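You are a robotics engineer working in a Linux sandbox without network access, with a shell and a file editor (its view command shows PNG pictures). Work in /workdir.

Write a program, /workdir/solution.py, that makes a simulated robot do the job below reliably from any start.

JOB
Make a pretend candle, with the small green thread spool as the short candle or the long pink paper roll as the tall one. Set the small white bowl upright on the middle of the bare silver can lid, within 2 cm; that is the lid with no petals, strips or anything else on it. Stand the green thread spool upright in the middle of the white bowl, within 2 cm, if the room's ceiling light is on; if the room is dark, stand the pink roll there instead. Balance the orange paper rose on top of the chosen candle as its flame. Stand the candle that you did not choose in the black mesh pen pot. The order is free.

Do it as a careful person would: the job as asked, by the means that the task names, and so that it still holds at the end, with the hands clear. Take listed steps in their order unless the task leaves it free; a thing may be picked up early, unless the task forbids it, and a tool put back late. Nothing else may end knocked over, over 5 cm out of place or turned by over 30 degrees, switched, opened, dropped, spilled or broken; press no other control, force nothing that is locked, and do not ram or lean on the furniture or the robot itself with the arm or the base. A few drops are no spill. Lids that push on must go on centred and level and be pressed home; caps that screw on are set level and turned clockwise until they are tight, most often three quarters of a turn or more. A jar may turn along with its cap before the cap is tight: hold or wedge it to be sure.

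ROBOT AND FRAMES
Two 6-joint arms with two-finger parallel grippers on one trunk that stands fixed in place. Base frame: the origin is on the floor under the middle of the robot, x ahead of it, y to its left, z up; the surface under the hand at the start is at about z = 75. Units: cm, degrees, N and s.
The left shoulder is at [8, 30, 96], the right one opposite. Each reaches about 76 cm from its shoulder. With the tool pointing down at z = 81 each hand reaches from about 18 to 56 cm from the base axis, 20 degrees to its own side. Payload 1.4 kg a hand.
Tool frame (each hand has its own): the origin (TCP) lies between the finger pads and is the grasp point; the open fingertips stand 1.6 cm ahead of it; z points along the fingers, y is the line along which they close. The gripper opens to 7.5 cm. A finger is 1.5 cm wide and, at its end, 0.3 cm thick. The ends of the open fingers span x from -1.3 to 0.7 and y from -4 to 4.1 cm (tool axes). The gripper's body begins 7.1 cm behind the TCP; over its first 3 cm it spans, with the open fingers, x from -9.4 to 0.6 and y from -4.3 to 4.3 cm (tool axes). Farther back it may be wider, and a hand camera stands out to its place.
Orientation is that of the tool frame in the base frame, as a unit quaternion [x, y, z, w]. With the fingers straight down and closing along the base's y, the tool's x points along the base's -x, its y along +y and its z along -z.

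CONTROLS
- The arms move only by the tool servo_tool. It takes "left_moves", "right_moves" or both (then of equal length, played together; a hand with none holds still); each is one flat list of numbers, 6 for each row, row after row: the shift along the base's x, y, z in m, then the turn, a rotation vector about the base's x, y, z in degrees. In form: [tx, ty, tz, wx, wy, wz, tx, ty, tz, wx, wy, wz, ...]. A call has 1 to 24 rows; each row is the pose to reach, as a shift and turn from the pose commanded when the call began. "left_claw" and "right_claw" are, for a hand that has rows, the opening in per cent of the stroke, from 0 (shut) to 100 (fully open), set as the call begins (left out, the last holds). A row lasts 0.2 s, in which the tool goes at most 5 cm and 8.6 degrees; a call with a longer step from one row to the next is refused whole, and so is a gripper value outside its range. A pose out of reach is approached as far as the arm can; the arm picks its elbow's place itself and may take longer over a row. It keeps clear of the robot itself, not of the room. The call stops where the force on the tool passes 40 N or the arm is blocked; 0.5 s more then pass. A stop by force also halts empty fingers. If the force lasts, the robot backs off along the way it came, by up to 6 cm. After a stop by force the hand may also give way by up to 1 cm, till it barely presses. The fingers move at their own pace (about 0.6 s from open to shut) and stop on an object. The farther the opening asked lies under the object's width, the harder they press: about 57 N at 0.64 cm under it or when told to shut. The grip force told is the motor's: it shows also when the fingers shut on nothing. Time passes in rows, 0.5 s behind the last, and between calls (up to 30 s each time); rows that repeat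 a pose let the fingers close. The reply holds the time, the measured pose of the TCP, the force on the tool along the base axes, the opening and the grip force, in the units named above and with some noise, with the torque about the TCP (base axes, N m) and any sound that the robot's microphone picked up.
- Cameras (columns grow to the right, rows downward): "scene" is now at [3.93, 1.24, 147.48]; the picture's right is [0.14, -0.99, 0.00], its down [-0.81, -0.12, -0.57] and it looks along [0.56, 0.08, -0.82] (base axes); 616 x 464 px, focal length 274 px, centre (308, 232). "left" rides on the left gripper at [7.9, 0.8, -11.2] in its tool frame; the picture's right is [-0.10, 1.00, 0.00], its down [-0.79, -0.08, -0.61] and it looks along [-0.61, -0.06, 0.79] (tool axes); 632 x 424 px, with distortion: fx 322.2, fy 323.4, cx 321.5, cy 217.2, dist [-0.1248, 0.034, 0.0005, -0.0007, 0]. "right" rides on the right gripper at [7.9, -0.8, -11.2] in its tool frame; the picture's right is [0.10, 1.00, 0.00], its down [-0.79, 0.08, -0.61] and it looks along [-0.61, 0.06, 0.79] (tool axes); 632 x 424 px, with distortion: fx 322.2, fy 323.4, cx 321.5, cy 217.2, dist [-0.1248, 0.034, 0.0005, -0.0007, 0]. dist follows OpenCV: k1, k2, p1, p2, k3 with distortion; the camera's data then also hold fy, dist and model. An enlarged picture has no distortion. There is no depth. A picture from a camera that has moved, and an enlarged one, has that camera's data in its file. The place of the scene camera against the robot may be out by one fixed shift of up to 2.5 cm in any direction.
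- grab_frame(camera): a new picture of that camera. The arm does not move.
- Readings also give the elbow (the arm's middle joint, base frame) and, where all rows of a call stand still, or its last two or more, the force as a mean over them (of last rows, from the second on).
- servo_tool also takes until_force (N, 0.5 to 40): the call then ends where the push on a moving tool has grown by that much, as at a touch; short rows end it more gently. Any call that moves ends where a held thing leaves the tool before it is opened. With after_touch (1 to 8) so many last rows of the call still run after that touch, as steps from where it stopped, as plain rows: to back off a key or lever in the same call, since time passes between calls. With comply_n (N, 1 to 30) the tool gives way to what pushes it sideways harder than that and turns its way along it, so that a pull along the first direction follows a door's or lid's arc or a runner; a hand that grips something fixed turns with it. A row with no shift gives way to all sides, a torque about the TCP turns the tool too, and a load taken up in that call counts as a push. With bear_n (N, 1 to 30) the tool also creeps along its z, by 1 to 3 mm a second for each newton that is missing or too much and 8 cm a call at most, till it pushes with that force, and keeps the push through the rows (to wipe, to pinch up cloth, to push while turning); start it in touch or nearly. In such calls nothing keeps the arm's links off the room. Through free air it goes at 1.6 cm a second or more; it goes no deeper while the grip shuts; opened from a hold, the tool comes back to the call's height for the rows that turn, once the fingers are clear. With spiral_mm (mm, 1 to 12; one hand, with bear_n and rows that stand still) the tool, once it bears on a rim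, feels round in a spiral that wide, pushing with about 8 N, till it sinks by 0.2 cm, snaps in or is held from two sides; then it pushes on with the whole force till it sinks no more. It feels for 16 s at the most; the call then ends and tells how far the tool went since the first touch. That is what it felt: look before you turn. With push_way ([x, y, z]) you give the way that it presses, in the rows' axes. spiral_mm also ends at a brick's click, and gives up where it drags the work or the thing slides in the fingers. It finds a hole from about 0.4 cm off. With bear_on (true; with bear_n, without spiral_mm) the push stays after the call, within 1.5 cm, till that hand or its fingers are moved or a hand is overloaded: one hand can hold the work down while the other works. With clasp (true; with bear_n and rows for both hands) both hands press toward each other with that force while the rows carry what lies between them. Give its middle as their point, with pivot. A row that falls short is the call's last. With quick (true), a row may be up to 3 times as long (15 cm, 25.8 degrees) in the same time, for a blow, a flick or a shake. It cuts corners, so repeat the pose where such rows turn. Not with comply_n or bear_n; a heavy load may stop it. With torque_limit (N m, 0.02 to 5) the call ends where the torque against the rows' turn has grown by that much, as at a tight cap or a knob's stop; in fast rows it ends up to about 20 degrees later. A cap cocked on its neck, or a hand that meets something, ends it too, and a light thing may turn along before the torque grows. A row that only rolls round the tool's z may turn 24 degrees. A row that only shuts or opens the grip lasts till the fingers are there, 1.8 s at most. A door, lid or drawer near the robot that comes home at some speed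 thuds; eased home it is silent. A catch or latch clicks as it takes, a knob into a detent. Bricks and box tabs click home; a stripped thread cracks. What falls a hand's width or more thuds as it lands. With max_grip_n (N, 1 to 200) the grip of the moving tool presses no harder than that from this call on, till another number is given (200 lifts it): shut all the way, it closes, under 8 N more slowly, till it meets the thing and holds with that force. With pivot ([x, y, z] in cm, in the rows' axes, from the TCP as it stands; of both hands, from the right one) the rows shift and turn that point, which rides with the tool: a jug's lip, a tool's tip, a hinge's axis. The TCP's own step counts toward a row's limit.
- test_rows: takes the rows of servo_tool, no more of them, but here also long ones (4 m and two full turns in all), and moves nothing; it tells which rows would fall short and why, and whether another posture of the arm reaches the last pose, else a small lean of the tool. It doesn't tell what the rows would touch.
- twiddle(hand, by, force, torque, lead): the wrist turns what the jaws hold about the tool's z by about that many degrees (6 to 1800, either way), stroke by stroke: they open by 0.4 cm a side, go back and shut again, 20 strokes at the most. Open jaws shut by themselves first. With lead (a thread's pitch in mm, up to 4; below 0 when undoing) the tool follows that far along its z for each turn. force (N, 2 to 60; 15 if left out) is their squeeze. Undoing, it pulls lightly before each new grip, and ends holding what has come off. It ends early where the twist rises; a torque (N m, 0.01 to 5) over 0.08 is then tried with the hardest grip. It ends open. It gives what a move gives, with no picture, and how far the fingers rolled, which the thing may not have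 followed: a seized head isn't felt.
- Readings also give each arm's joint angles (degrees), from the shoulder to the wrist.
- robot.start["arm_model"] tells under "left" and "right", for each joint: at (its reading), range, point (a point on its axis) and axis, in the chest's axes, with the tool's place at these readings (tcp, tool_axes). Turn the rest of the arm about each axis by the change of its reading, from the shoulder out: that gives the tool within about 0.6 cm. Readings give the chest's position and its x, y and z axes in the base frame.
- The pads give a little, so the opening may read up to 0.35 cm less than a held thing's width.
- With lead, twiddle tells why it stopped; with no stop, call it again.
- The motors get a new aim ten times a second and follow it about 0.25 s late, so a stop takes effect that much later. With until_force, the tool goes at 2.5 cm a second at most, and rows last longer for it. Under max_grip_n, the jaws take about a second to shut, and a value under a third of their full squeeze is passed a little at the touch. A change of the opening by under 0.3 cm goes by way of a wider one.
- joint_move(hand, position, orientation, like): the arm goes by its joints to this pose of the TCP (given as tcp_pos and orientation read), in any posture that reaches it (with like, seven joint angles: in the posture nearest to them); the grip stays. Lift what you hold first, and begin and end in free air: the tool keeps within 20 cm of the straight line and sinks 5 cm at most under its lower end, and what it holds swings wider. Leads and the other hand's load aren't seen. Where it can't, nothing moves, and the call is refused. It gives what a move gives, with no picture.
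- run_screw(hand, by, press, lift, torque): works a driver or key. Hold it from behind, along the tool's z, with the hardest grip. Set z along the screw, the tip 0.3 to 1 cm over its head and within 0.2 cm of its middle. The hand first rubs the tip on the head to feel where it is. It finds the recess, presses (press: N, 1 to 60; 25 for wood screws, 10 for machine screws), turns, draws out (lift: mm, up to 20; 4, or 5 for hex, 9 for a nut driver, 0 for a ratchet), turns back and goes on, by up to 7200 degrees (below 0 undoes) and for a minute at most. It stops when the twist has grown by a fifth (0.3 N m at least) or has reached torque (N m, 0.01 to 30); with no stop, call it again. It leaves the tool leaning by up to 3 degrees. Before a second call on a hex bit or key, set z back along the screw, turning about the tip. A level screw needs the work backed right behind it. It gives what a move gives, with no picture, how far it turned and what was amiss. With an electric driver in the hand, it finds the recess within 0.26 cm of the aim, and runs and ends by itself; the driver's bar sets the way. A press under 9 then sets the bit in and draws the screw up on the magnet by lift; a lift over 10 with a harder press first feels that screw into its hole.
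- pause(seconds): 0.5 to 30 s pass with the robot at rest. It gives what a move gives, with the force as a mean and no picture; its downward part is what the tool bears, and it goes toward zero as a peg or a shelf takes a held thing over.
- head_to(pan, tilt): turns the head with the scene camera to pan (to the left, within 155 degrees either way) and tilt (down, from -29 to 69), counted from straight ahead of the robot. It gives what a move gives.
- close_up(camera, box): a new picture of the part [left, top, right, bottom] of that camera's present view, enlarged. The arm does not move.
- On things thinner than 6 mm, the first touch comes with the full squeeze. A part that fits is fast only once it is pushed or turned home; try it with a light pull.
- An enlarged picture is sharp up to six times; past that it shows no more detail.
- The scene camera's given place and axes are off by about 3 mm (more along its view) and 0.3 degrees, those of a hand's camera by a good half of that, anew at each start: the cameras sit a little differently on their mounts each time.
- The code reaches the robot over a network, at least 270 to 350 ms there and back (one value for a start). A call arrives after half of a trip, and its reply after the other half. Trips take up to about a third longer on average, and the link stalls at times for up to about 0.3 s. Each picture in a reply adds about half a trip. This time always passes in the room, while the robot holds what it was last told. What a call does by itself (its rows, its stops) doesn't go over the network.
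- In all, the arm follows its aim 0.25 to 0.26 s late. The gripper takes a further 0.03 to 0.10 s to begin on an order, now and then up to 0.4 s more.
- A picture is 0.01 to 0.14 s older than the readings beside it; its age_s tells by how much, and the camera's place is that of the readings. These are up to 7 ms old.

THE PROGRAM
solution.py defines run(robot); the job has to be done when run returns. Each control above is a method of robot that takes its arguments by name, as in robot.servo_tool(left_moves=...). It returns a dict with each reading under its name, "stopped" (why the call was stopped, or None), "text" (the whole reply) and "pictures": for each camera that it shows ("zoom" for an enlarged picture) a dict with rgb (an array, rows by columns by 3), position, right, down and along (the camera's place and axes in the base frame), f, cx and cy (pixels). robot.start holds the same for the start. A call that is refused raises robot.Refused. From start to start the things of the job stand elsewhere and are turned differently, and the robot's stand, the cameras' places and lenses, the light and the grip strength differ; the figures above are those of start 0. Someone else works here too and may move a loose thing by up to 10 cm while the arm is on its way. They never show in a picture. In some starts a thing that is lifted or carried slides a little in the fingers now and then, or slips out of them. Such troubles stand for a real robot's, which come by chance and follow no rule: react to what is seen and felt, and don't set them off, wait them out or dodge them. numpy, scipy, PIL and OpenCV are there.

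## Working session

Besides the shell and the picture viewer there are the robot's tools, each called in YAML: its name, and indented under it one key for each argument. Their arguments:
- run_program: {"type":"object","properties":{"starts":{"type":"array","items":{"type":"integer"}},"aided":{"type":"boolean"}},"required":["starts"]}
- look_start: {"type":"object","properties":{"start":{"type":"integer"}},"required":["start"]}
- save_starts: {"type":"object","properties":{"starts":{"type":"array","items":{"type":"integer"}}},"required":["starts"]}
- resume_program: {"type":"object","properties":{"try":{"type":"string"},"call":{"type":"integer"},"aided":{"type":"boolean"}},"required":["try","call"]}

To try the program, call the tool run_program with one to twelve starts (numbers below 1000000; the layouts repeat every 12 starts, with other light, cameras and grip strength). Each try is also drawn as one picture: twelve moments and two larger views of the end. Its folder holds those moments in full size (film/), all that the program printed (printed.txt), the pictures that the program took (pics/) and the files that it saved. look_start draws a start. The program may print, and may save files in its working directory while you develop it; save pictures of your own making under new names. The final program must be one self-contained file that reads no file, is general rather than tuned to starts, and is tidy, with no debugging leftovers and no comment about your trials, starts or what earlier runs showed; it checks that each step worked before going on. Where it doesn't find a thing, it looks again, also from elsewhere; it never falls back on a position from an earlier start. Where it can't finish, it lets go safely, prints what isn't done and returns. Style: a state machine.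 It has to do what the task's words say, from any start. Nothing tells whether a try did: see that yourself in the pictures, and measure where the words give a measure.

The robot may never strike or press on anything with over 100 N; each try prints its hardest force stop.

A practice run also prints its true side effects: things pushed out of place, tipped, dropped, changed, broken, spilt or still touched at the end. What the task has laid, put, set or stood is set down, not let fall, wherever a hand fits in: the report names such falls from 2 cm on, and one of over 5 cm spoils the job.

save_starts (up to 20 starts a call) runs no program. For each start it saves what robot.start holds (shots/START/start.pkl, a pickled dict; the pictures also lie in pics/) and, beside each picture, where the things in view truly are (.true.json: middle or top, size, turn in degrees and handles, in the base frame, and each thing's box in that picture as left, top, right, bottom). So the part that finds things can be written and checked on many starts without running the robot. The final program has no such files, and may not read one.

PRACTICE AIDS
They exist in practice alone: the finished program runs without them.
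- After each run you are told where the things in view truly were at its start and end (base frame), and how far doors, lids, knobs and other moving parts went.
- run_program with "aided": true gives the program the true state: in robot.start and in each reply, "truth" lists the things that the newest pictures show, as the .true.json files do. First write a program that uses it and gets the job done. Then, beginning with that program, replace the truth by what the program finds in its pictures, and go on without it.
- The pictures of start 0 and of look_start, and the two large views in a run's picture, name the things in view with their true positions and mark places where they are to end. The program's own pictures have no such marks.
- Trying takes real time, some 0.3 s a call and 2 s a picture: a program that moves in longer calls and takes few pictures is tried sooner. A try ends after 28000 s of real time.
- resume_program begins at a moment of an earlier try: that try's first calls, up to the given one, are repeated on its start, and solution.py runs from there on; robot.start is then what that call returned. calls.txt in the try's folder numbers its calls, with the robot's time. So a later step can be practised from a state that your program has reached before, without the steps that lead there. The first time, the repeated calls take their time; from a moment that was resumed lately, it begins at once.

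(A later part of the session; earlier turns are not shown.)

```bash
cd /workdir; wc -l src/*.py; cat src/a_geometry.py
```

```text
  289 src/a_geometry.py
  380 src/b_vision.py
  153 src/c_arms.py
  195 src/d_planner.py
  373 src/e_job.py
 1390 total
"""Build a pretend candle on the bare can lid and stand the spare candle in the pen pot.

The head camera surveys the table, and the hand cameras tie each hand to what was surveyed.
A state machine then moves one thing at a time and checks the result with a new survey.
Lengths are in cm and angles in degrees.
"""
from collections import Counter
from dataclasses import dataclass
from enum import Enum, auto
from itertools import product

import cv2
import numpy as np
from scipy import ndimage
from scipy.spatial.transform import Rotation, Slerp

TABLE = 75.0
TABLE_EDGE = 24.0
X, Y, UP = np.eye(3)
FINGERS_DOWN = np.diag([-1.0, 1.0, -1.0])


# ---------------------------------------------------------------- geometry

def norm(v):
    return np.linalg.norm(v, axis=-1)


def unit(v):
    return v / np.maximum(norm(v), 1e-9)[..., None]


def turn(vector):
    return Rotation.from_rotvec(np.array(vector, float), degrees=True).as_matrix()


def turn_vector(matrix):
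    return Rotation.from_matrix(matrix).as_rotvec(degrees=True)


def angle_between(a, b):
    return np.degrees(np.arccos(np.clip(np.sum(a * b, axis=-1), -1, 1)))


def across(axis):
    """A unit vector at right angles to axis, level where that is possible."""
    return unit(np.cross(UP if abs(axis[2]) < 0.9 else X, axis))


def swing(a, b):
    """The shortest turn that takes the direction a to b."""
    hinge = np.cross(a, b)
    return turn((unit(hinge) if norm(hinge) > 1e-6 else across(a)) * angle_between(a, b))


def apart(a, b):
    """Level distance between two points."""
    return norm((a - b)[..., :2])


def heading(angle):
    return turn(UP * angle) @ X


@dataclass
class Pose:
    """A place p and an orientation R, or a stack of them."""
    p: np.ndarray
    R: np.ndarray

    @staticmethod
    def about(pivot, shift, rotation):
        R = turn(rotation)
        return Pose(pivot + shift - R @ pivot, R)

    def __getitem__(self, index):
        return Pose(self.p[index], self.R[index])

    def __matmul__(self, other):
        return Pose(self.p + (self.R @ other.p[..., None])[..., 0], self.R @ other.R)

    def inverse(self):
        return Pose(-self.R.T @ self.p, self.R.T)

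    def shifted(self, shift):
        return Pose(self.p + shift, self.R)

    def apply(self, points):
        return points @ np.swapaxes(self.R, -1, -2) + self.p[..., None, :]

    def way_back(self):
        """The direction in which an open hand comes to a thing and leaves it."""
        return unit(UP - self.R[..., 2])


def join(*paths):
    return Pose(np.concatenate([path.p for path in paths]),
                np.concatenate([path.R for path in paths]))


def line(start, end):
    rotation = turn_vector(end.R @ start.R.T)
    count = 2 + int(max(norm(end.p - start.p) / 1.5, norm(rotation) / 5))
    share = np.linspace(0, 1, count)[:, None]
    return Pose(start.p + share * (end.p - start.p), turn(share * rotation) @ start.R)


def pointing(yaw, tilt, lean=0):
    """Fingers down, then tilted forward, leant to the left and turned about the vertical."""
    return turn(UP * yaw) @ turn(X * lean) @ turn(Y * -tilt) @ FINGERS_DOWN


STILL = Pose(np.zeros(3), np.eye(3))


# ---------------------------------------------------------------- the things and the hand

@dataclass(frozen=True)
class Shape:
    """A body of revolution, measured up its axis from the middle of its foot."""
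    radius: float
    height: float
    solids: tuple          # rings of material: inner radius, outer radius, from, to
    outlines: tuple = ()   # tint, (radius, height) at both ends, lowest height that shows well
    roughness: float = 0.04
    floor: float = 0.0     # height at which another thing stands in or on it


SHAPES = {
    'lid': Shape(4.75, 0.2, ((0, 4.75, 0, 0.2),),
                 (('bright', (4.68, 0.03), (4.68, 0.12), 0),), floor=0.15),
    'bowl': Shape(4.95, 3.7, ((0, 2.9, 0, 0.7), (2.7, 4.1, 0.6, 1.4), (4.0, 4.6, 1.3, 2.6),
                              (4.3, 4.95, 2.6, 3.7)),
                  (('bright', (4.3, 1.3), (4.98, 3.55), 3.5),), floor=0.7),
    'spool': Shape(1.4, 4.3, ((0, 1.4, 0, 0.35), (0, 1.2, 0.35, 3.95), (0, 1.4, 3.95, 4.3)),
                   (('green', (1.22, 0.8), (1.27, 3.5), 0), ('bright', (1.38, 3.9), (1.38, 4.2), 0)),
                   floor=4.3),
    'rose': Shape(2.6, 2.4, ((0, 2.4, 0, 2.3),),
                  (('orange', (2.15, 0), (2.55, 2.0), 0),), roughness=0.2),
    'roll': Shape(1.1, 20.4, ((0, 1.1, 0, 20.4),),
                  (('pink', (1.12, 0), (1.12, 20.4), 0),), floor=20.4),
    'pot': Shape(4.0, 9.8, ((0, 4.0, 0, 0.4), (3.7, 4.0, 0, 9.8)), floor=0.4),
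}


@dataclass
class Thing:
    name: str
    foot: np.ndarray
    axis: np.ndarray

    @staticmethod
    def centred(name, middle, axis):
        return Thing(name, middle - axis * SHAPES[name].height / 2, axis)

    @property
    def shape(self):
        return SHAPES[self.name]

    @property
    def middle(self):
        return self.foot + self.axis * self.shape.height / 2

    @property
    def seat(self):
        """Where the foot of another thing comes to rest in or on this one."""
        return self.foot + self.axis * self.shape.floor

    @property
    def tilt(self):
        return angle_between(self.axis, UP)

    def moved(self, pose):
        return Thing(self.name, pose.p + pose.R @ self.foot, pose.R @ self.axis)

    def motion_to(self, other):
        R = swing(self.axis, other.axis)
        return Pose(other.foot - R @ self.foot, R)

    def flipped(self):
        return Thing.centred(self.name, self.middle, -self.axis)

    def spokes(self, angles):
        first = across(self.axis)
        return np.outer(np.cos(angles), first) + np.outer(np.sin(angles), np.cross(self.axis, first))

    def ring(self, radius, height, count=24):
        angles = np.linspace(0, 2 * np.pi, count, endpoint=False)
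        return self.foot + height * self.axis + radius * self.spokes(angles)

    def points(self):
        return np.concatenate([self.ring(radius, height, 4 + int(4 * radius))
                               for _, radius, low, high in self.shape.solids
                               for height in np.linspace(low, high, 2 + int((high - low) / 2))])

    def distance(self, points):
        """Distance of points from the thing's material, below zero inside it."""
        offset = points - self.foot
        h = offset @ self.axis
        r = np.sqrt(np.maximum(np.sum(offset * offset, axis=-1) - h * h, 0))
        nearest = np.inf
        for inner, outer, low, high in self.shape.solids:
            dr = np.maximum(r - outer, inner - r) if inner else r - outer
            dh = np.maximum(h - high, low - h)
            gap = np.hypot(np.maximum(dr, 0), np.maximum(dh, 0)) + np.minimum(np.maximum(dr, dh), 0)
            nearest = np.minimum(nearest, gap)
        return nearest

    def gap(self, other):
        return min(self.distance(other.points()).min(), other.distance(self.points()).min())

    def outline(self, eye, lower, upper, lowest):
        """Points and outward normals on the outline that a cone of the thing shows to eye."""
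        (r0, h0), (r1, h1) = lower, upper
        offset = eye - self.foot
        eye_height = offset @ self.axis
        eye_radius = norm(offset - eye_height * self.axis)
        first = across(self.axis)
        facing = np.arctan2(offset @ np.cross(self.axis, first), offset @ first)
        limit = (r0 + (r1 - r0) / (h1 - h0) * (eye_height - h0)) / max(eye_radius, 1e-6)
        angles = np.linspace(0, 2 * np.pi, 24 + 8 * int(r1), endpoint=False)
        wall_seen = np.cos(angles - facing) > limit
        points, tangents = [], []
        for radius, height, end_seen in ((r0, h0, eye_height < h0), (r1, h1, eye_height > h1)):
            if height >= lowest:
                spokes = self.spokes(angles[wall_seen != end_seen])
                points.append(self.foot + height * self.axis + radius * spokes)
                tangents.append(np.cross(self.axis, spokes))
        if abs(limit) < 1 and h0 >= lowest and h1 - h0 > 1:
            share = np.linspace(0.1, 0.9, 5 + int(1.2 * (h1 - h0)))[:, None]
            for spoke in self.spokes(facing + np.array([-1, 1]) * np.arccos(limit)):
                rise = (h1 - h0) * self.axis + (r1 - r0) * spoke
                points.append(self.foot + h0 * self.axis + r0 * spoke + share * rise)
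                tangents.append(np.tile(rise, (len(share), 1)))
        points, tangents = np.concatenate(points), np.concatenate(tangents)
        normals = unit(np.cross(tangents, points - eye))
        outward = points - self.foot - (h0 + h1) / 2 * self.axis
        return points, normals * np.sign(np.sum(normals * outward, axis=1))[:, None]


# Cross sections of a finger in tool axes: z, smallest x, thickness.
FINGER = ((1.6, -1.3, 0.3), (0.8, -1.9, 0.4), (0, -2.6, 0.6), (-1, -3.5, 0.9), (-2, -4.5, 1.4),
          (-3, -6.0, 2.0), (-4, -8.0, 2.6), (-5, -9.8, 2.9), (-7.1, -9.8, 2.9))
FINGER_EDGE = 0.7
# Body, wrist, camera bracket and camera as boxes in tool axes: lowest and highest corner.
HAND_BOXES = (((-9.4, -4.5, -10.1), (0.6, 4.5, -7.1)), ((-7.6, -3.3, -25), (-1.1, 3.3, -10.1)),
              ((-1.1, -1.5, -13), (7, 1.5, -11)), ((6.2, -2.8, -14), (10.4, 2.8, -9.8)))
LENS = np.array([7.9, 0.0, -11.2])


def hand_boxes(opening):
    boxes = list(HAND_BOXES)
    for (front, _, _), (z, back, thickness) in zip(FINGER, FINGER[1:]):
        for near in (opening / 2, -opening / 2 - thickness):
            boxes.append(((back, near, z), (FINGER_EDGE, near + thickness, front)))
    return np.array(boxes)


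def corners(boxes):
    return np.array([corner for low, high in boxes for corner in product(*zip(low, high))])


def fingertip_drop(R):
    """How far the lowest fingertip corner lies below the TCP."""
    z, back, _ = FINGER[0]
    return max(-(R @ (x, 0, z))[2] for x in (back, FINGER_EDGE))


def hand_gap(poses, opening, points):
    """For each pose, how near the hand comes to any of the points."""
    local = ((points - poses.p[:, None]) @ poses.R).astype(np.float32)
    nearest = np.full(len(local), np.inf)
    for low, high in hand_boxes(opening).astype(np.float32):
        outside = local - np.clip(local, low, high)
        nearest = np.minimum(nearest, np.einsum('npi,npi->np', outside, outside).min(axis=1))
    return np.sqrt(nearest)


def hand_hides(pose, opening, eye, points, margin):
    """Which points the hand at pose hides from eye."""
    into_tool = pose.inverse()
    eye, points = into_tool.apply(eye[None])[0], into_tool.apply(points)
    boxes = hand_boxes(opening)
    if norm(eye - LENS) < 3:
        boxes = np.delete(boxes, (2, 3), axis=0)
    walls = boxes + np.array([-margin, margin])[:, None]
    crossings = (walls - eye)[None] / (points - eye + 1e-9)[:, None, None]
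    enter, leave = crossings.min(axis=2).max(axis=2), crossings.max(axis=2).min(axis=2)
    return np.any((enter < leave) & (enter < 1) & (leave > 0), axis=1)
```

```bash
cd /workdir; cat src/b_vision.py
```

```text
# ---------------------------------------------------------------- pictures

EDGE_STEP = {'bright': 0.06, 'pink': 0.1, 'orange': 0.1, 'green': 0.05}
BLOOM = {'bright': 0.25, 'pink': 0.6, 'orange': 0.1, 'green': 0.0}     # pixels by which a tint spreads
TINT_LEVEL = {'pink': 0.22, 'orange': 0.3, 'green': 0.12}


class View:
    """A picture with its camera, and the hands (pose, opening) that may be in it."""

    def __init__(self, picture, correction, hands=()):
        self.rgb = picture['rgb'].astype(np.float32)
        self.size = np.array(self.rgb.shape[1::-1])
        axes = np.array([picture['right'], picture['down'], picture['along']]).T
        self.camera = correction @ Pose(np.array(picture['position']), axes)
        self.focal = np.array([picture['f'], picture.get('fy', picture['f'])])
        self.centre = np.array([picture['cx'], picture['cy']]) - 0.5
        self.distortion = picture.get('dist', (0, 0))[:2]
        self.hands = hands
        self.tints = {}

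    @property
    def eye(self):
        return self.camera.p

    def depth(self, points):
        return (points - self.eye) @ self.camera.R[:, 2]

    def scale(self, point):
        """Pixels per cm at a point."""
        return self.focal[0] / max(self.depth(point), 5.0)

    def bend(self, flat):
        r2 = np.sum(flat * flat, axis=-1, keepdims=True)
        return 1 + r2 * (self.distortion[0] + r2 * self.distortion[1])

    def project(self, points):
        local = (points - self.eye) @ self.camera.R
        flat = local[..., :2] / np.maximum(local[..., 2:], 1.0)
        return self.centre + self.focal * flat * self.bend(flat)

    def at_height(self, pixels, z):
        """Where pixels lie, if they lie at the height z."""
        flat = bent = (pixels - self.centre) / self.focal
        for _ in range(4):
            flat = bent / self.bend(flat)
        rays = flat @ self.camera.R[:, :2].T + self.camera.R[:, 2]
        return self.eye + rays * (z - self.eye[2]) / np.minimum(rays[..., 2:], -0.05)

    def shows(self, points, border=4):
        pixels = self.project(points)
        return np.all((pixels > border) & (pixels < self.size - border), axis=-1) & (self.depth(points) > 3)

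    def tint(self, name):
        """How bright, pink, orange or green each pixel is, on a scale of about 0 to 1."""
        if not self.tints:
            r, g, b = cv2.split(cv2.GaussianBlur(self.rgb, (0, 0), 0.7))
            level = np.maximum(np.maximum(r, g), b) + 25
            tints = {'bright': np.minimum(g, (r + b) / 2) / 255,
                     'pink': np.minimum(r - g, 2 * b - 1.4 * g) / level,
                     'orange': np.minimum(np.minimum(r - b, 3 * (g - b)), 2 * (r - g)) / level,
                     'green': (g - np.maximum(r, b)) / level,
                     'colourful': (level - 25 - np.minimum(np.minimum(r, g), b)) / level}
            self.tints = {key: np.maximum(value, 0) for key, value in tints.items()}
        return self.tints[name]


def sample(image, pixels):
    grid = np.atleast_2d(pixels[..., 0]).astype(np.float32), np.atleast_2d(pixels[..., 1]).astype(np.float32)
    values = cv2.remap(image, *grid, cv2.INTER_LINEAR, borderMode=cv2.BORDER_REPLICATE)
    return values.reshape(pixels.shape[:-1])


class Contour:
    """The part of a thing's outline that a view should show."""

    def __init__(self, view, thing, others):
        self.view, self.thing = view, thing
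        self.scale = view.scale(thing.middle)
        parts = [thing.outline(view.eye, *outline[1:]) for outline in thing.shape.outlines]
        points, normals = (np.concatenate(column) for column in zip(*parts))
        part = np.concatenate([np.full(len(p), i) for i, (p, _) in enumerate(parts)])
        seen = view.shows(points)
        beside = points + 0.12 * normals
        sight = beside[:, None] + unit(view.eye - beside)[:, None] * np.arange(0.15, 14, 0.2)[:, None]
        if len(parts) > 1:
            seen &= thing.distance(sight).min(axis=1) > 0.04
        for other in others:
            if other.name not in (thing.name, 'lid'):
                seen &= other.distance(sight[:, 2:]).min(axis=1) > 0.12
        for pose, opening in view.hands:
            seen &= ~hand_hides(pose, opening, view.eye, points, 0.15 + 3 / self.scale)
        self.points, self.part = points[seen], part[seen]
        self.pixels = view.project(self.points)
        along = view.project(self.points + 0.01 * np.cross(normals[seen], unit(self.points - view.eye)))
        outward = view.project(self.points + 0.01 * normals[seen]) - self.pixels
        self.normals = unit((along - self.pixels) @ np.array([[0, 1], [-1, 0]]))
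        self.normals *= np.sign(np.sum(self.normals * outward, axis=1))[:, None]
        self.noise = 0.7 + thing.shape.roughness * self.scale
        self.usable = np.sum(self.part == 0) >= 6

    def steps(self, shifts, width):
        """How much the tint falls outwards across the outline, at shifted places, in least steps."""
        result = np.zeros(shifts.shape[:2])
        for index, (name, *_) in enumerate(self.thing.shape.outlines):
            rows = self.part == index
            if rows.any():
                places = (self.pixels + BLOOM[name] * self.normals)[rows, None] + shifts[rows]
                step = width * self.normals[rows, None]
                image = self.view.tint(name)
                result[rows] = (sample(image, places - step) - sample(image, places + step)) / EDGE_STEP[name]
        return result

    def slide(self, reach):
        """Offsets along the normals from sliding the whole outline to where it fits best."""
        span = np.linspace(-reach, reach, 31)
        shifts = np.array(list(product(span, span)))
        steps = self.steps(np.broadcast_to(shifts, (len(self.points), *shifts.shape)), 2 + reach / 12)
        fit = np.clip(steps, -3, 3).mean(axis=0) - 0.4 * (norm(shifts) / reach) ** 2
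        return self.normals @ shifts[fit.argmax()], np.full(len(self.points), fit.max() > 0.8)

    def edges(self, reach):
        """Offsets along the normals to the strongest edges nearby, and where there is one."""
        span = np.arange(-np.ceil(reach), np.ceil(reach) + 0.1, 0.25)
        steps = self.steps(self.normals[:, None] * span[:, None], 1.0)
        best = np.argmax(steps * (1 - 0.3 * (span / span[-1]) ** 2), axis=1)
        found = (steps[np.arange(len(best)), best] > 1) & (best > 0) & (best < len(span) - 1)
        return span[best], found

    def support(self):
        """The share of the outline that the picture bears out, or None if too little is in view."""
        if not self.usable:
            return None
        offsets, found = self.edges(2.5 * self.noise + 1)
        return float(np.mean((found & (np.abs(offsets) < 0.3 + 1.5 * self.noise))[self.part == 0]))


def register(view, things, others, pivot, spread, reach, axes=np.eye(3)):
    """The rigid motion of things that fits their outlines to the view.

    spread is the expected size of the three shifts and the three turns about pivot, along axes;
    reach is how far the outlines may be off, in cm.
    """
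    weight = np.diag(1 / np.square(spread))
    state = np.zeros(6)
    for stage in range(5):
        motion = Pose.about(pivot, axes @ state[:3], axes @ state[3:])
        moved = [thing.moved(motion) for thing in things]
        fixed = [other for other in others if all(other.name != thing.name for thing in things)]
        rows = []
        for thing in moved:
            contour = Contour(view, thing, moved + fixed)
            if not contour.usable:
                continue
            slack = max(contour.noise, reach * contour.scale * (0.1, 0.1, 0.04, 0, 0)[stage])
            offsets, found = (contour.slide(max(reach * contour.scale, 4)) if stage == 0
                              else contour.edges(2.5 * slack + 1))
            arms = contour.points - pivot - axes @ state[:3]
            moves = [*axes.T, *(np.radians(np.cross(axis, arms)) for axis in axes.T)]
            slopes = [np.sum((view.project(contour.points + 0.01 * move) - contour.pixels)
                             * contour.normals, axis=1) / 0.01 for move in moves]
            share = min(1.0, 12 / len(offsets))
            rows.append(np.column_stack([*slopes, offsets, np.full(len(offsets), slack), found * share]))
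        if not rows:
            break
        table = np.concatenate(rows)
        slopes, (offsets, slack, share) = table[:, :6], table[:, 6:].T
        change = np.zeros(6)
        for widen in (8, 4, 2, 1, 1, 1):
            trust = share / (slack ** 2 + ((offsets - slopes @ change) / widen) ** 2)
            change = np.linalg.solve(slopes.T * trust @ slopes + weight,
                                     slopes.T * trust @ offsets - weight @ state)
        state += change
    return Pose.about(pivot, axes @ state[:3], axes @ state[3:])


# How freely a thing is fitted: shifts along and turns about the base axes.
RESTING = (3, 3, 0.01, 0.01, 0.01, 20)
LOOSE = (1.5, 1.5, 0.7, 12, 12, 12)
STANDING = (1.5, 1.5, 0.01, 5, 5, 5)
# The same for a thing in the fingers, along and about the tool's axes.
IN_HAND = {'bowl': (0.6, 0.3, 0.5, 5, 8, 5), 'spool': (0.5, 0.3, 0.5, 3, 8, 3),
           'rose': (0.3, 0.3, 0.2, 1, 2, 1), 'roll': (0.5, 0.3, 0.3, 1, 1.5, 2)}
SURE = 0.55
BLUR_GAIN = 0.4     # blur makes things look this much nearer to the head camera


def refit(view, thing, others, spread=RESTING, reach=1.0, axes=np.eye(3)):
    """The thing as the view shows it, and the support for that."""
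    thing = thing.moved(register(view, [thing], others, thing.middle, spread, reach, axes))
    return thing, Contour(view, thing, others).support()


# ---------------------------------------------------------------- finding things

CELL = 0.25
GRID = np.stack(np.meshgrid(np.arange(16, 70, CELL), np.arange(-62, 62, CELL), indexing='ij'), axis=-1)


def grid_at(z):
    return np.dstack([GRID, np.full(GRID.shape[:2], z)])


def ring_mean(image, radius):
    """The mean of a map of the table round a circle about each cell."""
    span = np.arange(-int(radius / CELL) - 2, int(radius / CELL) + 3)
    kernel = np.maximum(1 - np.abs(np.hypot(*np.meshgrid(span, span)) - radius / CELL), 0)
    return cv2.filter2D(image, -1, (kernel / kernel.sum()).astype(np.float32))


def peaks(score, least, count):
    cells = np.argwhere((score == ndimage.maximum_filter(score, 17)) & (score > least))
    return sorted(map(tuple, cells), key=lambda cell: -score[cell])[:count]


def table_level(view):
    return float(np.median(view.tint('bright')))


def find_pot(view):
    """The pen pot and its score: two thin dark rings, one over the other, on a dark foot."""
    shape = SHAPES['pot']
    bright = view.tint('bright')
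    size = 2 * int(0.55 * view.scale(view.at_height(view.size / 2, TABLE))) + 1
    closed = cv2.morphologyEx(bright, cv2.MORPH_CLOSE, cv2.getStructuringElement(cv2.MORPH_ELLIPSE, (size, size)))
    lines = np.minimum((closed - bright) / (closed + 0.02), 0.35)
    scores = []
    for height, radius in ((shape.height - 0.5, 3.85), (0.3, 3.7)):
        grid = grid_at(TABLE + height)
        flat = sample(lines, view.project(grid)) * view.shows(grid).astype(np.float32)
        scores.append(ring_mean(flat, radius) - ring_mean(flat, radius + 0.9))
    foot = ring_mean(sample(bright, view.project(grid)), 2.5)
    score = np.minimum(*scores) + (scores[0] + scores[1]) / 2
    score[(foot > 1.3 * table_level(view)) | ~view.shows(grid, 30)] = 0
    cell = np.unravel_index(score.argmax(), score.shape)
    return Thing('pot', grid_at(TABLE)[cell], UP), float(score[cell])


def looks_like(view, thing):
    """Tell the smooth white bowl from the ridged lid, and both from anything coloured."""
    bright = view.tint('bright')
    height = thing.shape.height
    rings = np.array([view.project(thing.ring(radius, height, 36)) for radius in np.arange(3.0, 4.35, 0.15)])
    values = sample(bright, rings)
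    ridges = np.median(np.abs(np.diff(values, 2, axis=0)).mean(axis=0) / (values.mean(axis=0) + 0.01))
    if np.median(values) < 1.3 * table_level(view):
        return False
    if thing.name == 'bowl':
        return ridges < 0.025 and np.median(sample(view.tint('colourful'), rings)) < 0.22
    face = np.array([view.project(thing.ring(radius, height, 36)) for radius in (0.5, 1.5, 2.5, 3.5)])
    return ridges >= 0.025 and np.mean(sample(view.tint('colourful'), face) > 0.35) < 0.04


def disc_guesses(view, name):
    shape = SHAPES[name]
    flat = np.log(sample(view.tint('bright'), view.project(grid_at(TABLE + shape.height))) + 0.05)
    score = ring_mean(flat, shape.radius - 0.6) - ring_mean(flat, shape.radius + 0.6)
    score[~view.shows(grid_at(TABLE + shape.height), 30)] = 0
    return [Thing(name, grid_at(TABLE)[cell], UP) for cell in peaks(score, 0.25, 3)]


def blobs(view, tint, smallest, largest):
    """The pixels of each patch of a tint whose area, in square cm, is within the limits."""
    labels, count = ndimage.label(view.tint(tint) > TINT_LEVEL[tint], np.ones((3, 3)))
    sizes = np.bincount(labels.ravel())
    patches = []
    for label in 1 + np.argsort(-sizes[1:])[:12]:
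        pixels = np.argwhere(labels == label)[:, ::-1].astype(float)
        place = view.at_height(pixels.mean(axis=0), TABLE + 2)
        if smallest < len(pixels) / view.scale(place) ** 2 < largest and place[0] < GRID[-1, 0, 0]:
            patches.append(pixels)
    return patches


HOLDERS = {'lid': (), 'bowl': ('lid',), 'spool': ('lid', 'bowl', 'pot'),
           'roll': ('bowl', 'pot'), 'rose': ('lid', 'bowl', 'spool', 'roll')}


def resting(view, name, pixel, axis, world):
    """The ways in which the thing can rest on something with its middle at pixel."""
    shape = SHAPES[name]
    rise = shape.height / 2 if abs(axis[2]) > 0.5 else shape.radius
    holders = [world[holder] for holder in HOLDERS[name] if holder in world]
    ways = [Thing.centred(name, view.at_height(pixel, TABLE + rise), axis)]
    for holder in holders:
        middle = view.at_height(pixel, holder.seat[2] + rise)
        if holder.tilt < 20 and apart(middle, holder.seat) < max(holder.shape.radius - 1, 2.0):
            ways = ways[holder.name == 'lid':] + [Thing.centred(name, middle, axis)]
    return [way for way in ways if all(way.gap(holder) > -0.25 for holder in holders)]


def standing_rolls(view, pixels, world):
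    """The ways in which a pink patch can be the roll standing in the bowl or the pot."""
    shape = SHAPES['roll']
    ways = []
    for holder in (world[holder] for holder in HOLDERS['roll'] if holder in world):
        along = unit(view.project(holder.seat + 10 * UP) - view.project(holder.seat))
        reach = pixels @ along
        tip = pixels[reach > reach.max() - 1.5 * shape.radius * view.scale(holder.seat)].mean(axis=0)
        for lean in (0, 15, 27):
            top = view.at_height(tip, holder.seat[2] + shape.height * np.cos(np.radians(lean)))
            side = unit((top - holder.seat) * (1, 1, 0))
            axis = UP * np.cos(np.radians(lean)) + side * np.sin(np.radians(lean))
            roll = Thing('roll', top - axis * shape.height, axis)
            if apart(roll.foot, holder.seat) < 4:
                ways.append(roll)
    return ways


def guesses(view, name, world):
    """Poses in which the view may be showing the thing."""
    found = []
    if name in ('bowl', 'lid'):
        for disc in disc_guesses(view, name):
            found += resting(view, name, view.project(disc.middle), UP, world)
    elif name == 'roll':
        for pixels in blobs(view, 'pink', 6, 70):
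            places = view.at_height(pixels, TABLE + SHAPES[name].radius)
            middle = places.mean(axis=0)
            axis = np.linalg.svd(places - middle, full_matrices=False)[2][0]
            ends = np.percentile((places - middle) @ axis, (1, 99))
            found += [Thing.centred(name, middle + axis * ends.mean(), axis), *standing_rolls(view, pixels, world)]
    elif name == 'rose':
        for pixels in blobs(view, 'orange', 7, 45):
            found += resting(view, name, pixels.mean(axis=0), UP, world)
    else:
        for pixels in blobs(view, 'green', 0.4, 13):
            for axis in (UP, *map(heading, range(0, 180, 30))):
                found += resting(view, name, pixels.mean(axis=0), axis, world)
    return found


def find(views, name, world):
    """Search the views for a thing; None if none of them shows it for sure."""
    if name == 'pot':
        pot, score = max(map(find_pot, views), key=lambda result: result[1])
        return pot if score > 0.15 else None
    best, best_support = None, SURE
    others = list(world.values())
    for view in views:
        for guess in [world.get(name), *guesses(view, name, world)]:
            if guess is None:
                continue
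            standing = name == 'roll' and guess.tilt < 45
            thing, support = refit(view, guess, others, STANDING if standing else RESTING, 1.5)
            if support is None or not view.shows(thing.points(), 2).all():
                continue
            covered = name == 'lid' and 'bowl' in world and apart(thing.foot, world['bowl'].foot) < 7
            if name in ('bowl', 'lid') and not covered and not looks_like(view, thing):
                continue
            if support > best_support:
                best, best_support = thing, support
    return best


def height_error(views, things):
    """How much too high the views' camera is taken to be, judged by how large things look."""
    errors = []
    for thing in things:
        for view in views:
            if view.shows(thing.points()).all():
                fitted, _ = refit(view, thing, things, (5, 5, 5, 0.01, 0.01, 20))
                errors.append(fitted.middle[2] - thing.middle[2] - BLUR_GAIN)
    return float(np.clip(np.mean(errors), -2.5, 2.5)) if errors else 0.0


def clutter_map(view, things):
    """The pixels of a view that show something other than bare table and the job's things."""
    patch = view.project(grid_at(TABLE)[48:160:4, 120:-120:4])
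    level = np.median(sample(view.tint('bright'), patch))
    mask = ((view.tint('bright') > 1.65 * level) | (view.tint('colourful') > 0.3)).astype(np.uint8)
    pixels = np.stack(np.meshgrid(*map(np.arange, view.size)), axis=-1)
    mask[view.at_height(pixels, TABLE)[..., 0] < TABLE_EDGE + 4] = 0
    for thing in things:
        hull = cv2.convexHull(view.project(thing.points()).astype(np.int32))
        cv2.fillConvexPoly(mask, hull, 0)
        cv2.polylines(mask, [hull], True, 0, 7)
    return cv2.GaussianBlur(cv2.dilate(mask, np.ones((9, 9))).astype(np.float32), (0, 0), 3)
```

```bash
cd /workdir; cat src/c_arms.py src/d_planner.py
```

```text
# ---------------------------------------------------------------- the arms

STROKE = 7.5


class Trouble(Exception):
    """A step did not go as it should."""


class Kinematics:
    """Joint angles for tool poses and back, from the robot's own model of an arm."""

    def __init__(self, model, chest):
        moving = [low < high for low, high in model['range']]
        self.rest, self.limits, points, axes = (np.array(model[key])[moving]
                                                for key in ('at', 'range', 'point', 'axis'))
        self.points, self.axes = points + chest, unit(axes)
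        self.home = Pose(np.add(model['tcp'], chest),
                         Rotation.from_matrix(np.transpose(model['tool_axes'])).as_matrix())
        pillar, shoulder, elbow, knuckle, side, spindle = self.points
        wrist = spindle + self.axes[5] * ((side - spindle) @ self.axes[5])
        self.wrist = self.home.inverse().apply(wrist[None])
        self.root = np.append(pillar[:2], shoulder[2])
        self.links = norm(np.diff([self.root, shoulder, elbow, knuckle, wrist], axis=0))
        self.signs = np.sign(np.sum(self.axes * [UP, Y, Y, Y, X, UP], axis=1))
        self.rest_bends = self.bends(self.home[None])[0]

    def bends(self, poses):
        """The turn at each joint, counted from an arm that points straight up."""
        offset, upper, fore, last = self.links
        wrist = poses.apply(self.wrist)[:, 0] - self.root
        azimuth = np.arctan2(wrist[:, 1], wrist[:, 0])
        local = turn(np.degrees(-azimuth)[:, None] * UP) @ poses.R @ FINGERS_DOWN
        pitch = np.arctan2(local[:, 0, 2], local[:, 2, 2])
        side = np.arcsin(np.clip(-local[:, 1, 2], -1, 1))
        roll = np.arctan2(local[:, 1, 0], local[:, 1, 1])
        out = norm(wrist[:, :2]) + last * np.sin(pitch) - offset
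        up = wrist[:, 2] + last * np.cos(pitch)
        elbow = np.arccos(np.clip((out ** 2 + up ** 2 - upper ** 2 - fore ** 2) / (2 * upper * fore), -1, 1))
        shoulder = np.arctan2(out, up) - np.arctan2(fore * np.sin(elbow), upper + fore * np.cos(elbow))
        return np.degrees(np.column_stack([azimuth, shoulder, elbow, pitch - shoulder - elbow, side, roll]))

    def margin(self, bends):
        """Degrees left to the nearest joint limit or to a stretched elbow."""
        angles = self.rest + self.signs * (bends - self.rest_bends)
        room = np.minimum(angles - self.limits[:, 0], self.limits[:, 1] - angles)
        return np.minimum(room.min(axis=1), bends[:, 2] - 15)

    def poses(self, bends):
        result = STILL
        for point, axis, change in zip(self.points, self.axes, (self.signs * (bends - self.rest_bends)).T):
            R = turn(np.outer(change, axis))
            result = result @ Pose(point - R @ point, R)
        return result @ self.home


class Arm:
    """One arm, with poses in the frame in which the head camera sees the table."""

    def __init__(self, robot, side):
        self.robot, self.side = robot, side
        self.readings = robot.start
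        self.kinematics = Kinematics(robot.start['arm_model'][side], robot.start['chest position'])
        self.error = STILL      # shift of the hand and its turn about the TCP, against the readings
        self.known_error = None     # the error at the last look that showed it well
        self.hold = None        # the thing in the fingers, in tool axes

    @property
    def read(self):
        return Pose(np.array(self.readings[f'{self.side}_tcp_pos']),
                    Rotation.from_quat(self.readings[f'{self.side}_orientation']).as_matrix())

    @property
    def pose(self):
        return Pose(self.read.p + self.error.p, self.error.R @ self.read.R)

    @property
    def opening(self):
        return self.readings[f'{self.side}_gripper_width']

    @property
    def held(self):
        return self.hold.moved(self.pose)

    def correct(self, motion):
        true = motion @ self.pose
        self.error = Pose(true.p - self.read.p, true.R @ self.read.R.T)

    def bends(self, poses):
        return self.kinematics.bends(Pose(poses.p - self.error.p, self.error.R.T @ poses.R))

    def sweep(self, start, end):
        """The path on which all joints turn evenly from start to end."""
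        first, last = self.bends(join(start[None], end[None]))
        share = np.linspace(0, 1, 3 + int(np.abs(last - first).max() / 3))[:, None]
        path = self.kinematics.poses(first + share * (last - first))
        path = Pose(path.p + self.error.p, self.error.R @ path.R)
        return path.shifted((1 - share) * (start.p - path.p[0]) + share * (end.p - path.p[-1]))

    def servo(self, shifts, rotations, **options):
        rows = np.column_stack([np.atleast_2d(shifts) / 100, np.atleast_2d(rotations)])
        self.readings = self.robot.servo_tool(**{f'{self.side}_moves': rows.ravel().tolist()}, **options)
        if self.readings['stopped']:
            raise Trouble(f"the {self.side} arm was stopped: {self.readings['stopped']}")

    def follow(self, path, pace=2.5):
        """Move along a path with a soft start and stop, at pace cm a row."""
        path = join(self.pose[None], path[1:])
        turns = norm(turn_vector(path.R[1:] @ np.swapaxes(path.R[:-1], 1, 2)))
        effort = np.append(0, np.cumsum(np.maximum(norm(np.diff(path.p, axis=0)) / pace, turns / 6) + 1e-6))
        count = int(np.ceil(1.35 * effort[-1]))
        time = np.arange(1, count + 1) / count
        times = effort[-1] * np.minimum(time - 0.3 * np.sin(2 * np.pi * time) / (2 * np.pi), 1)
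        rows = Pose(np.column_stack([np.interp(times, effort, column) for column in path.p.T]),
                    Slerp(effort, Rotation.from_matrix(path.R))(times).as_matrix())
        origin = path[0]
        for first in range(0, count, 24):
            part = rows[first:first + 24]
            self.servo(part.p - origin.p, turn_vector(part.R @ origin.R.T))
            origin = part[-1]

    def go(self, goal, tolerance=0.5, pace=1.5):
        """Go straight to goal, making up for the soft joints."""
        for _ in range(5):
            if norm(goal.p - self.pose.p) < tolerance and norm(turn_vector(goal.R @ self.pose.R.T)) < 2:
                return
            self.follow(line(self.pose, goal), pace)
        if norm(goal.p - self.pose.p) > tolerance + 1:
            raise Trouble(f'the {self.side} hand did not get to its place')

    def lower(self, goal, leeway, beyond):
        """Sink onto goal in ever shorter steps; return whether the hand met something there.

        It counts as met when it stops following within leeway above goal. It goes no more than beyond below.
        """
        lag = shortfall = 0.0
        while self.pose.p[2] > goal.p[2] - beyond:
            before = self.pose.p
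            step = np.clip((before[2] - goal.p[2] - leeway) / 2, 0.25, 1.5)
            self.servo(np.append(np.clip(0.6 * (goal.p - before)[:2], -0.3, 0.3), -step), np.zeros(3))
            short = self.pose.p[2] - before[2] + step
            lag, shortfall = max(0.6 * lag + short - 0.03, 0), shortfall + short
            if lag > 0.25 and self.pose.p[2] < goal.p[2] + leeway:
                return True
            if shortfall > 2.2:
                raise Trouble(f'something holds the {self.side} hand up')
        return False

    def set_fingers(self, opening, force=15):
        claw = float(np.clip(100 * opening / STROKE, 0, 100))
        self.servo(np.zeros(3), np.zeros(3), max_grip_n=force, **{f'{self.side}_claw': claw})


# ---------------------------------------------------------------- planning

@dataclass(frozen=True)
class Grip:
    opening: float      # of the fingers on the way in and out
    force: float
    widths: tuple       # the opening lies between these when the thing is held


GRIPS = {'bowl': Grip(3.6, 30, (0.2, 1.3)), 'spool': Grip(5.2, 15, (2.0, 3.1)),
         'rose': Grip(7.5, 10, (3.6, 5.7)), 'roll': Grip(4.6, 15, (1.5, 2.5))}
HOVER = 6.0             # how far back from a thing the open hand stops to look
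SPINS = turn(np.arange(0, 360, 10)[:, None] * UP)
BODY = corners(HAND_BOXES)
PLATFORM = np.array([17.0, 95.0])   # x and z of the front upper edge of the robot's platform


def spun(pose, thing):
    """The pose at every angle round the vertical through the thing."""
    return Pose(thing.middle - SPINS @ thing.middle, SPINS) @ pose


def grasps(thing):
    """Ways to hold the thing: a cost, and the stack of hand poses that hold it in that way."""
    if thing.tilt > 45:
        yield from lying_grasps(thing)
        return
    for tilt in (0, 10, 20, 30, 40, 50):
        cost = 0.004 * (tilt - 15) ** 2
        if thing.name == 'bowl':
            for side in (-1, 1):
                rim = Pose(thing.foot + (0, side * 4.6, 3.1), pointing(0, tilt, -15 * side))
                yield 2 * cost, spun(rim, thing)
        else:
            R = pointing(0, tilt)
            height = {'spool': 3.1, 'rose': fingertip_drop(R) + 0.4, 'roll': thing.shape.height - 1.5}[thing.name]
            yield cost, spun(Pose(thing.foot + height * thing.axis, R), thing)


def lying_grasps(thing):
    offsets = (-6, -4.5, -3, 0, 3, 4.5, 6) if thing.name == 'roll' else (0,)
    yaw = np.degrees(np.arctan2(thing.axis[1], thing.axis[0]))
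    for way, offset, tilt in product((0, 180), offsets, (-30, -20, -10, 0, 15, 30, 45)):
        R = pointing(yaw + way, tilt)
        contact = thing.middle + offset * thing.axis
        rise = fingertip_drop(R) + 0.3 - thing.shape.radius
        yield 0.002 * tilt ** 2, Pose(contact + rise * UP, R)[None]


def headroom(thing, others):
    """How far the thing must rise to be well clear of what it stands in."""
    rims = [other.foot[2] + other.shape.height for other in others
            if other.name in ('bowl', 'pot') and apart(other.foot, thing.foot) < other.shape.radius]
    return 3.5 + max([0, *(rim - thing.foot[2] for rim in rims)])


@dataclass
class Plan:
    arm: Arm
    thing: Thing        # as it rests now
    goal: Thing         # as it is to rest
    pick: Pose
    cost: float
    holder: str = None  # what the goal is on or in; None for the bare table


class Planner:
    """Chooses hand poses and paths that the arms reach without touching anything."""

    def __init__(self, things, view, clutter):
        self.things, self.view, self.clutter = things, view, clutter

    def others(self, name):
        return [thing for thing in self.things if thing.name != name]

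    def gap(self, poses, opening, others):
        """For each pose, how near the hand comes to the things, the table and the platform."""
        body = poses.apply(BODY)
        gaps = [body[..., 2].min(axis=1) - TABLE - 1, (body[..., ::2] - PLATFORM).max(axis=2).min(axis=1)]
        near = [thing.points() for thing in others if apart(thing.middle, poses.p).min() < 32]
        if near:
            gaps.append(hand_gap(poses, opening, np.concatenate(near)))
        return np.min(gaps, axis=0)

    def exposure(self, poses):
        """For each pose, how much of the hand is low down where the head camera saw clutter."""
        points = poses.apply(np.vstack([BODY, np.zeros((8, 3))]))
        low = np.clip((TABLE + 18 - points[..., 2]) / 18, 0, 1)
        return np.mean(low * sample(self.clutter, self.view.project(points)), axis=1)

    def hidden_pot(self, pose, goal):
        """The share of the pot that the hand hides from the head camera while it waits over it."""
        for pot in self.things:
            if pot.name == 'pot' and apart(pot.foot, goal.foot) < 2:
                rings = np.vstack([pot.ring(pot.shape.radius, height, 8) for height in (0, pot.shape.height)])
                waiting = pose.shifted(headroom(goal, [pot]) * UP)
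                return hand_hides(waiting, 2, self.view.eye, rings, 1.5).mean()
        return 0.0

    def rate(self, arm, poses, thing):
        """The cost of taking or leaving the thing at each pose; infinite where it cannot be done."""
        others = self.others(thing.name)
        stages = [poses, poses.shifted(HOVER * poses.way_back()), poses.shifted(headroom(thing, others) * UP)]
        bends = [arm.bends(stage) for stage in stages]
        margin = np.min([arm.kinematics.margin(stage) for stage in bends], axis=0)
        costs = np.full(len(margin), np.inf)
        reached = margin > 3
        if reached.any():
            gap = np.min([self.gap(stage[reached], GRIPS[thing.name].opening, others) for stage in stages[:2]], axis=0)
            costs[reached] = (np.where(gap > 0.25, 3 * np.maximum(3 - gap, 0) ** 2, np.inf)
                              + 0.04 * np.maximum(18 - margin[reached], 0) ** 2
                              + 0.0003 * np.sum(bends[0][reached, 4:] ** 2, axis=1)
                              + 40 * self.exposure(poses[reached]))
        return costs

    def placing(self, arm, pose, thing, goal):
        """The cost, the hand pose and the thing's end for bringing it to goal, held from pose."""
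        best = np.inf, None, thing
        for way in [thing] + [thing.flipped()] * bool(thing.tilt > 45):
            place = way.motion_to(goal) @ pose
            poses = spun(place, goal) if goal.tilt < 45 else place[None]
            costs = self.rate(arm, poses, goal) + 0.01 * norm(turn_vector(poses.R @ pose.R.T))
            for index in np.flatnonzero(costs < best[0]):
                costs[index] += 12 * self.hidden_pot(poses[index], goal)
            if costs.min() < best[0]:
                best = costs.min(), poses[costs.argmin()], way
        return best

    def transfer(self, arms, thing, goal):
        """The best plan for bringing a thing to goal, or None."""
        picks = []
        for arm, (cost, poses) in product(arms, list(grasps(thing))):
            costs = cost + self.rate(arm, poses, thing)
            picks.append((costs.min(), arm, poses[costs.argmin()]))
        best = Plan(None, thing, goal, None, np.inf)
        for cost, arm, pick in sorted(picks, key=lambda item: item[0]):
            if cost >= best.cost:
                break
            cost += self.placing(arm, pick, thing, goal)[0]
            if cost < best.cost:
                best = Plan(arm, thing, goal, pick, cost)
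        return best if best.arm else None

    def step(self, arms, thing, holder):
        """The next transfer on the thing's way onto its holder, or None."""
        plan = self.transfer(arms, thing, Thing(thing.name, holder.seat, UP))
        if plan:
            plan.holder = holder.name
        return plan

    def free_spots(self, thing, axis, near):
        """Poses for the thing on bare table with room round them, the nearest first."""
        shape = thing.shape
        rise = shape.height / 2 if axis[2] > 0.5 else shape.radius
        spots = [Thing.centred(thing.name, np.array([x, y, TABLE + rise]), axis)
                 for x, y in product(range(32, 52, 3), range(-24, 25, 3))]
        for spot in sorted(spots, key=lambda spot: apart(spot.middle, near)):
            points = spot.points()
            if (all(other.distance(points).min() > 3.5 for other in self.others(thing.name))
                    and points[:, 0].min() > TABLE_EDGE + 4
                    and sample(self.clutter, self.view.project(points)).max() < 0.2):
                yield spot

    def route(self, arm, goal):
        """Paths up, across and down that take the hand to goal, no higher than it needs to be."""
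        others = self.others(arm.hold and arm.hold.name)

        def gaps(poses):
            result = self.gap(poses, arm.opening, others)
            if arm.hold:
                load = poses.apply(arm.hold.points())
                distances = [load[..., 2] - TABLE, *(thing.distance(load) for thing in others)]
                result = np.minimum(result, np.min(distances, axis=(0, 2)))
            return result

        best, best_cost = None, np.inf
        for rise, fall in sorted(product((0, 3, 6, 10, 15, 21), repeat=2), key=sum):
            if rise + fall >= best_cost:
                break
            start, end = arm.pose.shifted(rise * UP), goal.shifted(fall * UP)
            if arm.kinematics.margin(arm.bends(join(start[None], end[None]))).min() < -2 and rise + fall:
                continue
            legs = [line(arm.pose, start), arm.sweep(start, end), line(end, goal)]
            path = join(*legs)
            ends = np.minimum(norm(path.p - arm.pose.p), norm(path.p - goal.p))
            gap = gaps(path)
            short = np.max(np.minimum(3.0, min(gap[0], gap[-1]) + 0.3 * ends) - gap)
            cost = rise + fall + 30 * short + 60 * self.exposure(legs[1]).mean()
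            if cost < best_cost and gap.min() > min(0.3, gap[0] - 0.1):
                best, best_cost = [leg for leg, size in zip(legs, (rise, 1, fall)) if size], cost
        if best is None:
            raise Trouble(f'the {arm.side} hand has no free way')
        return best
```

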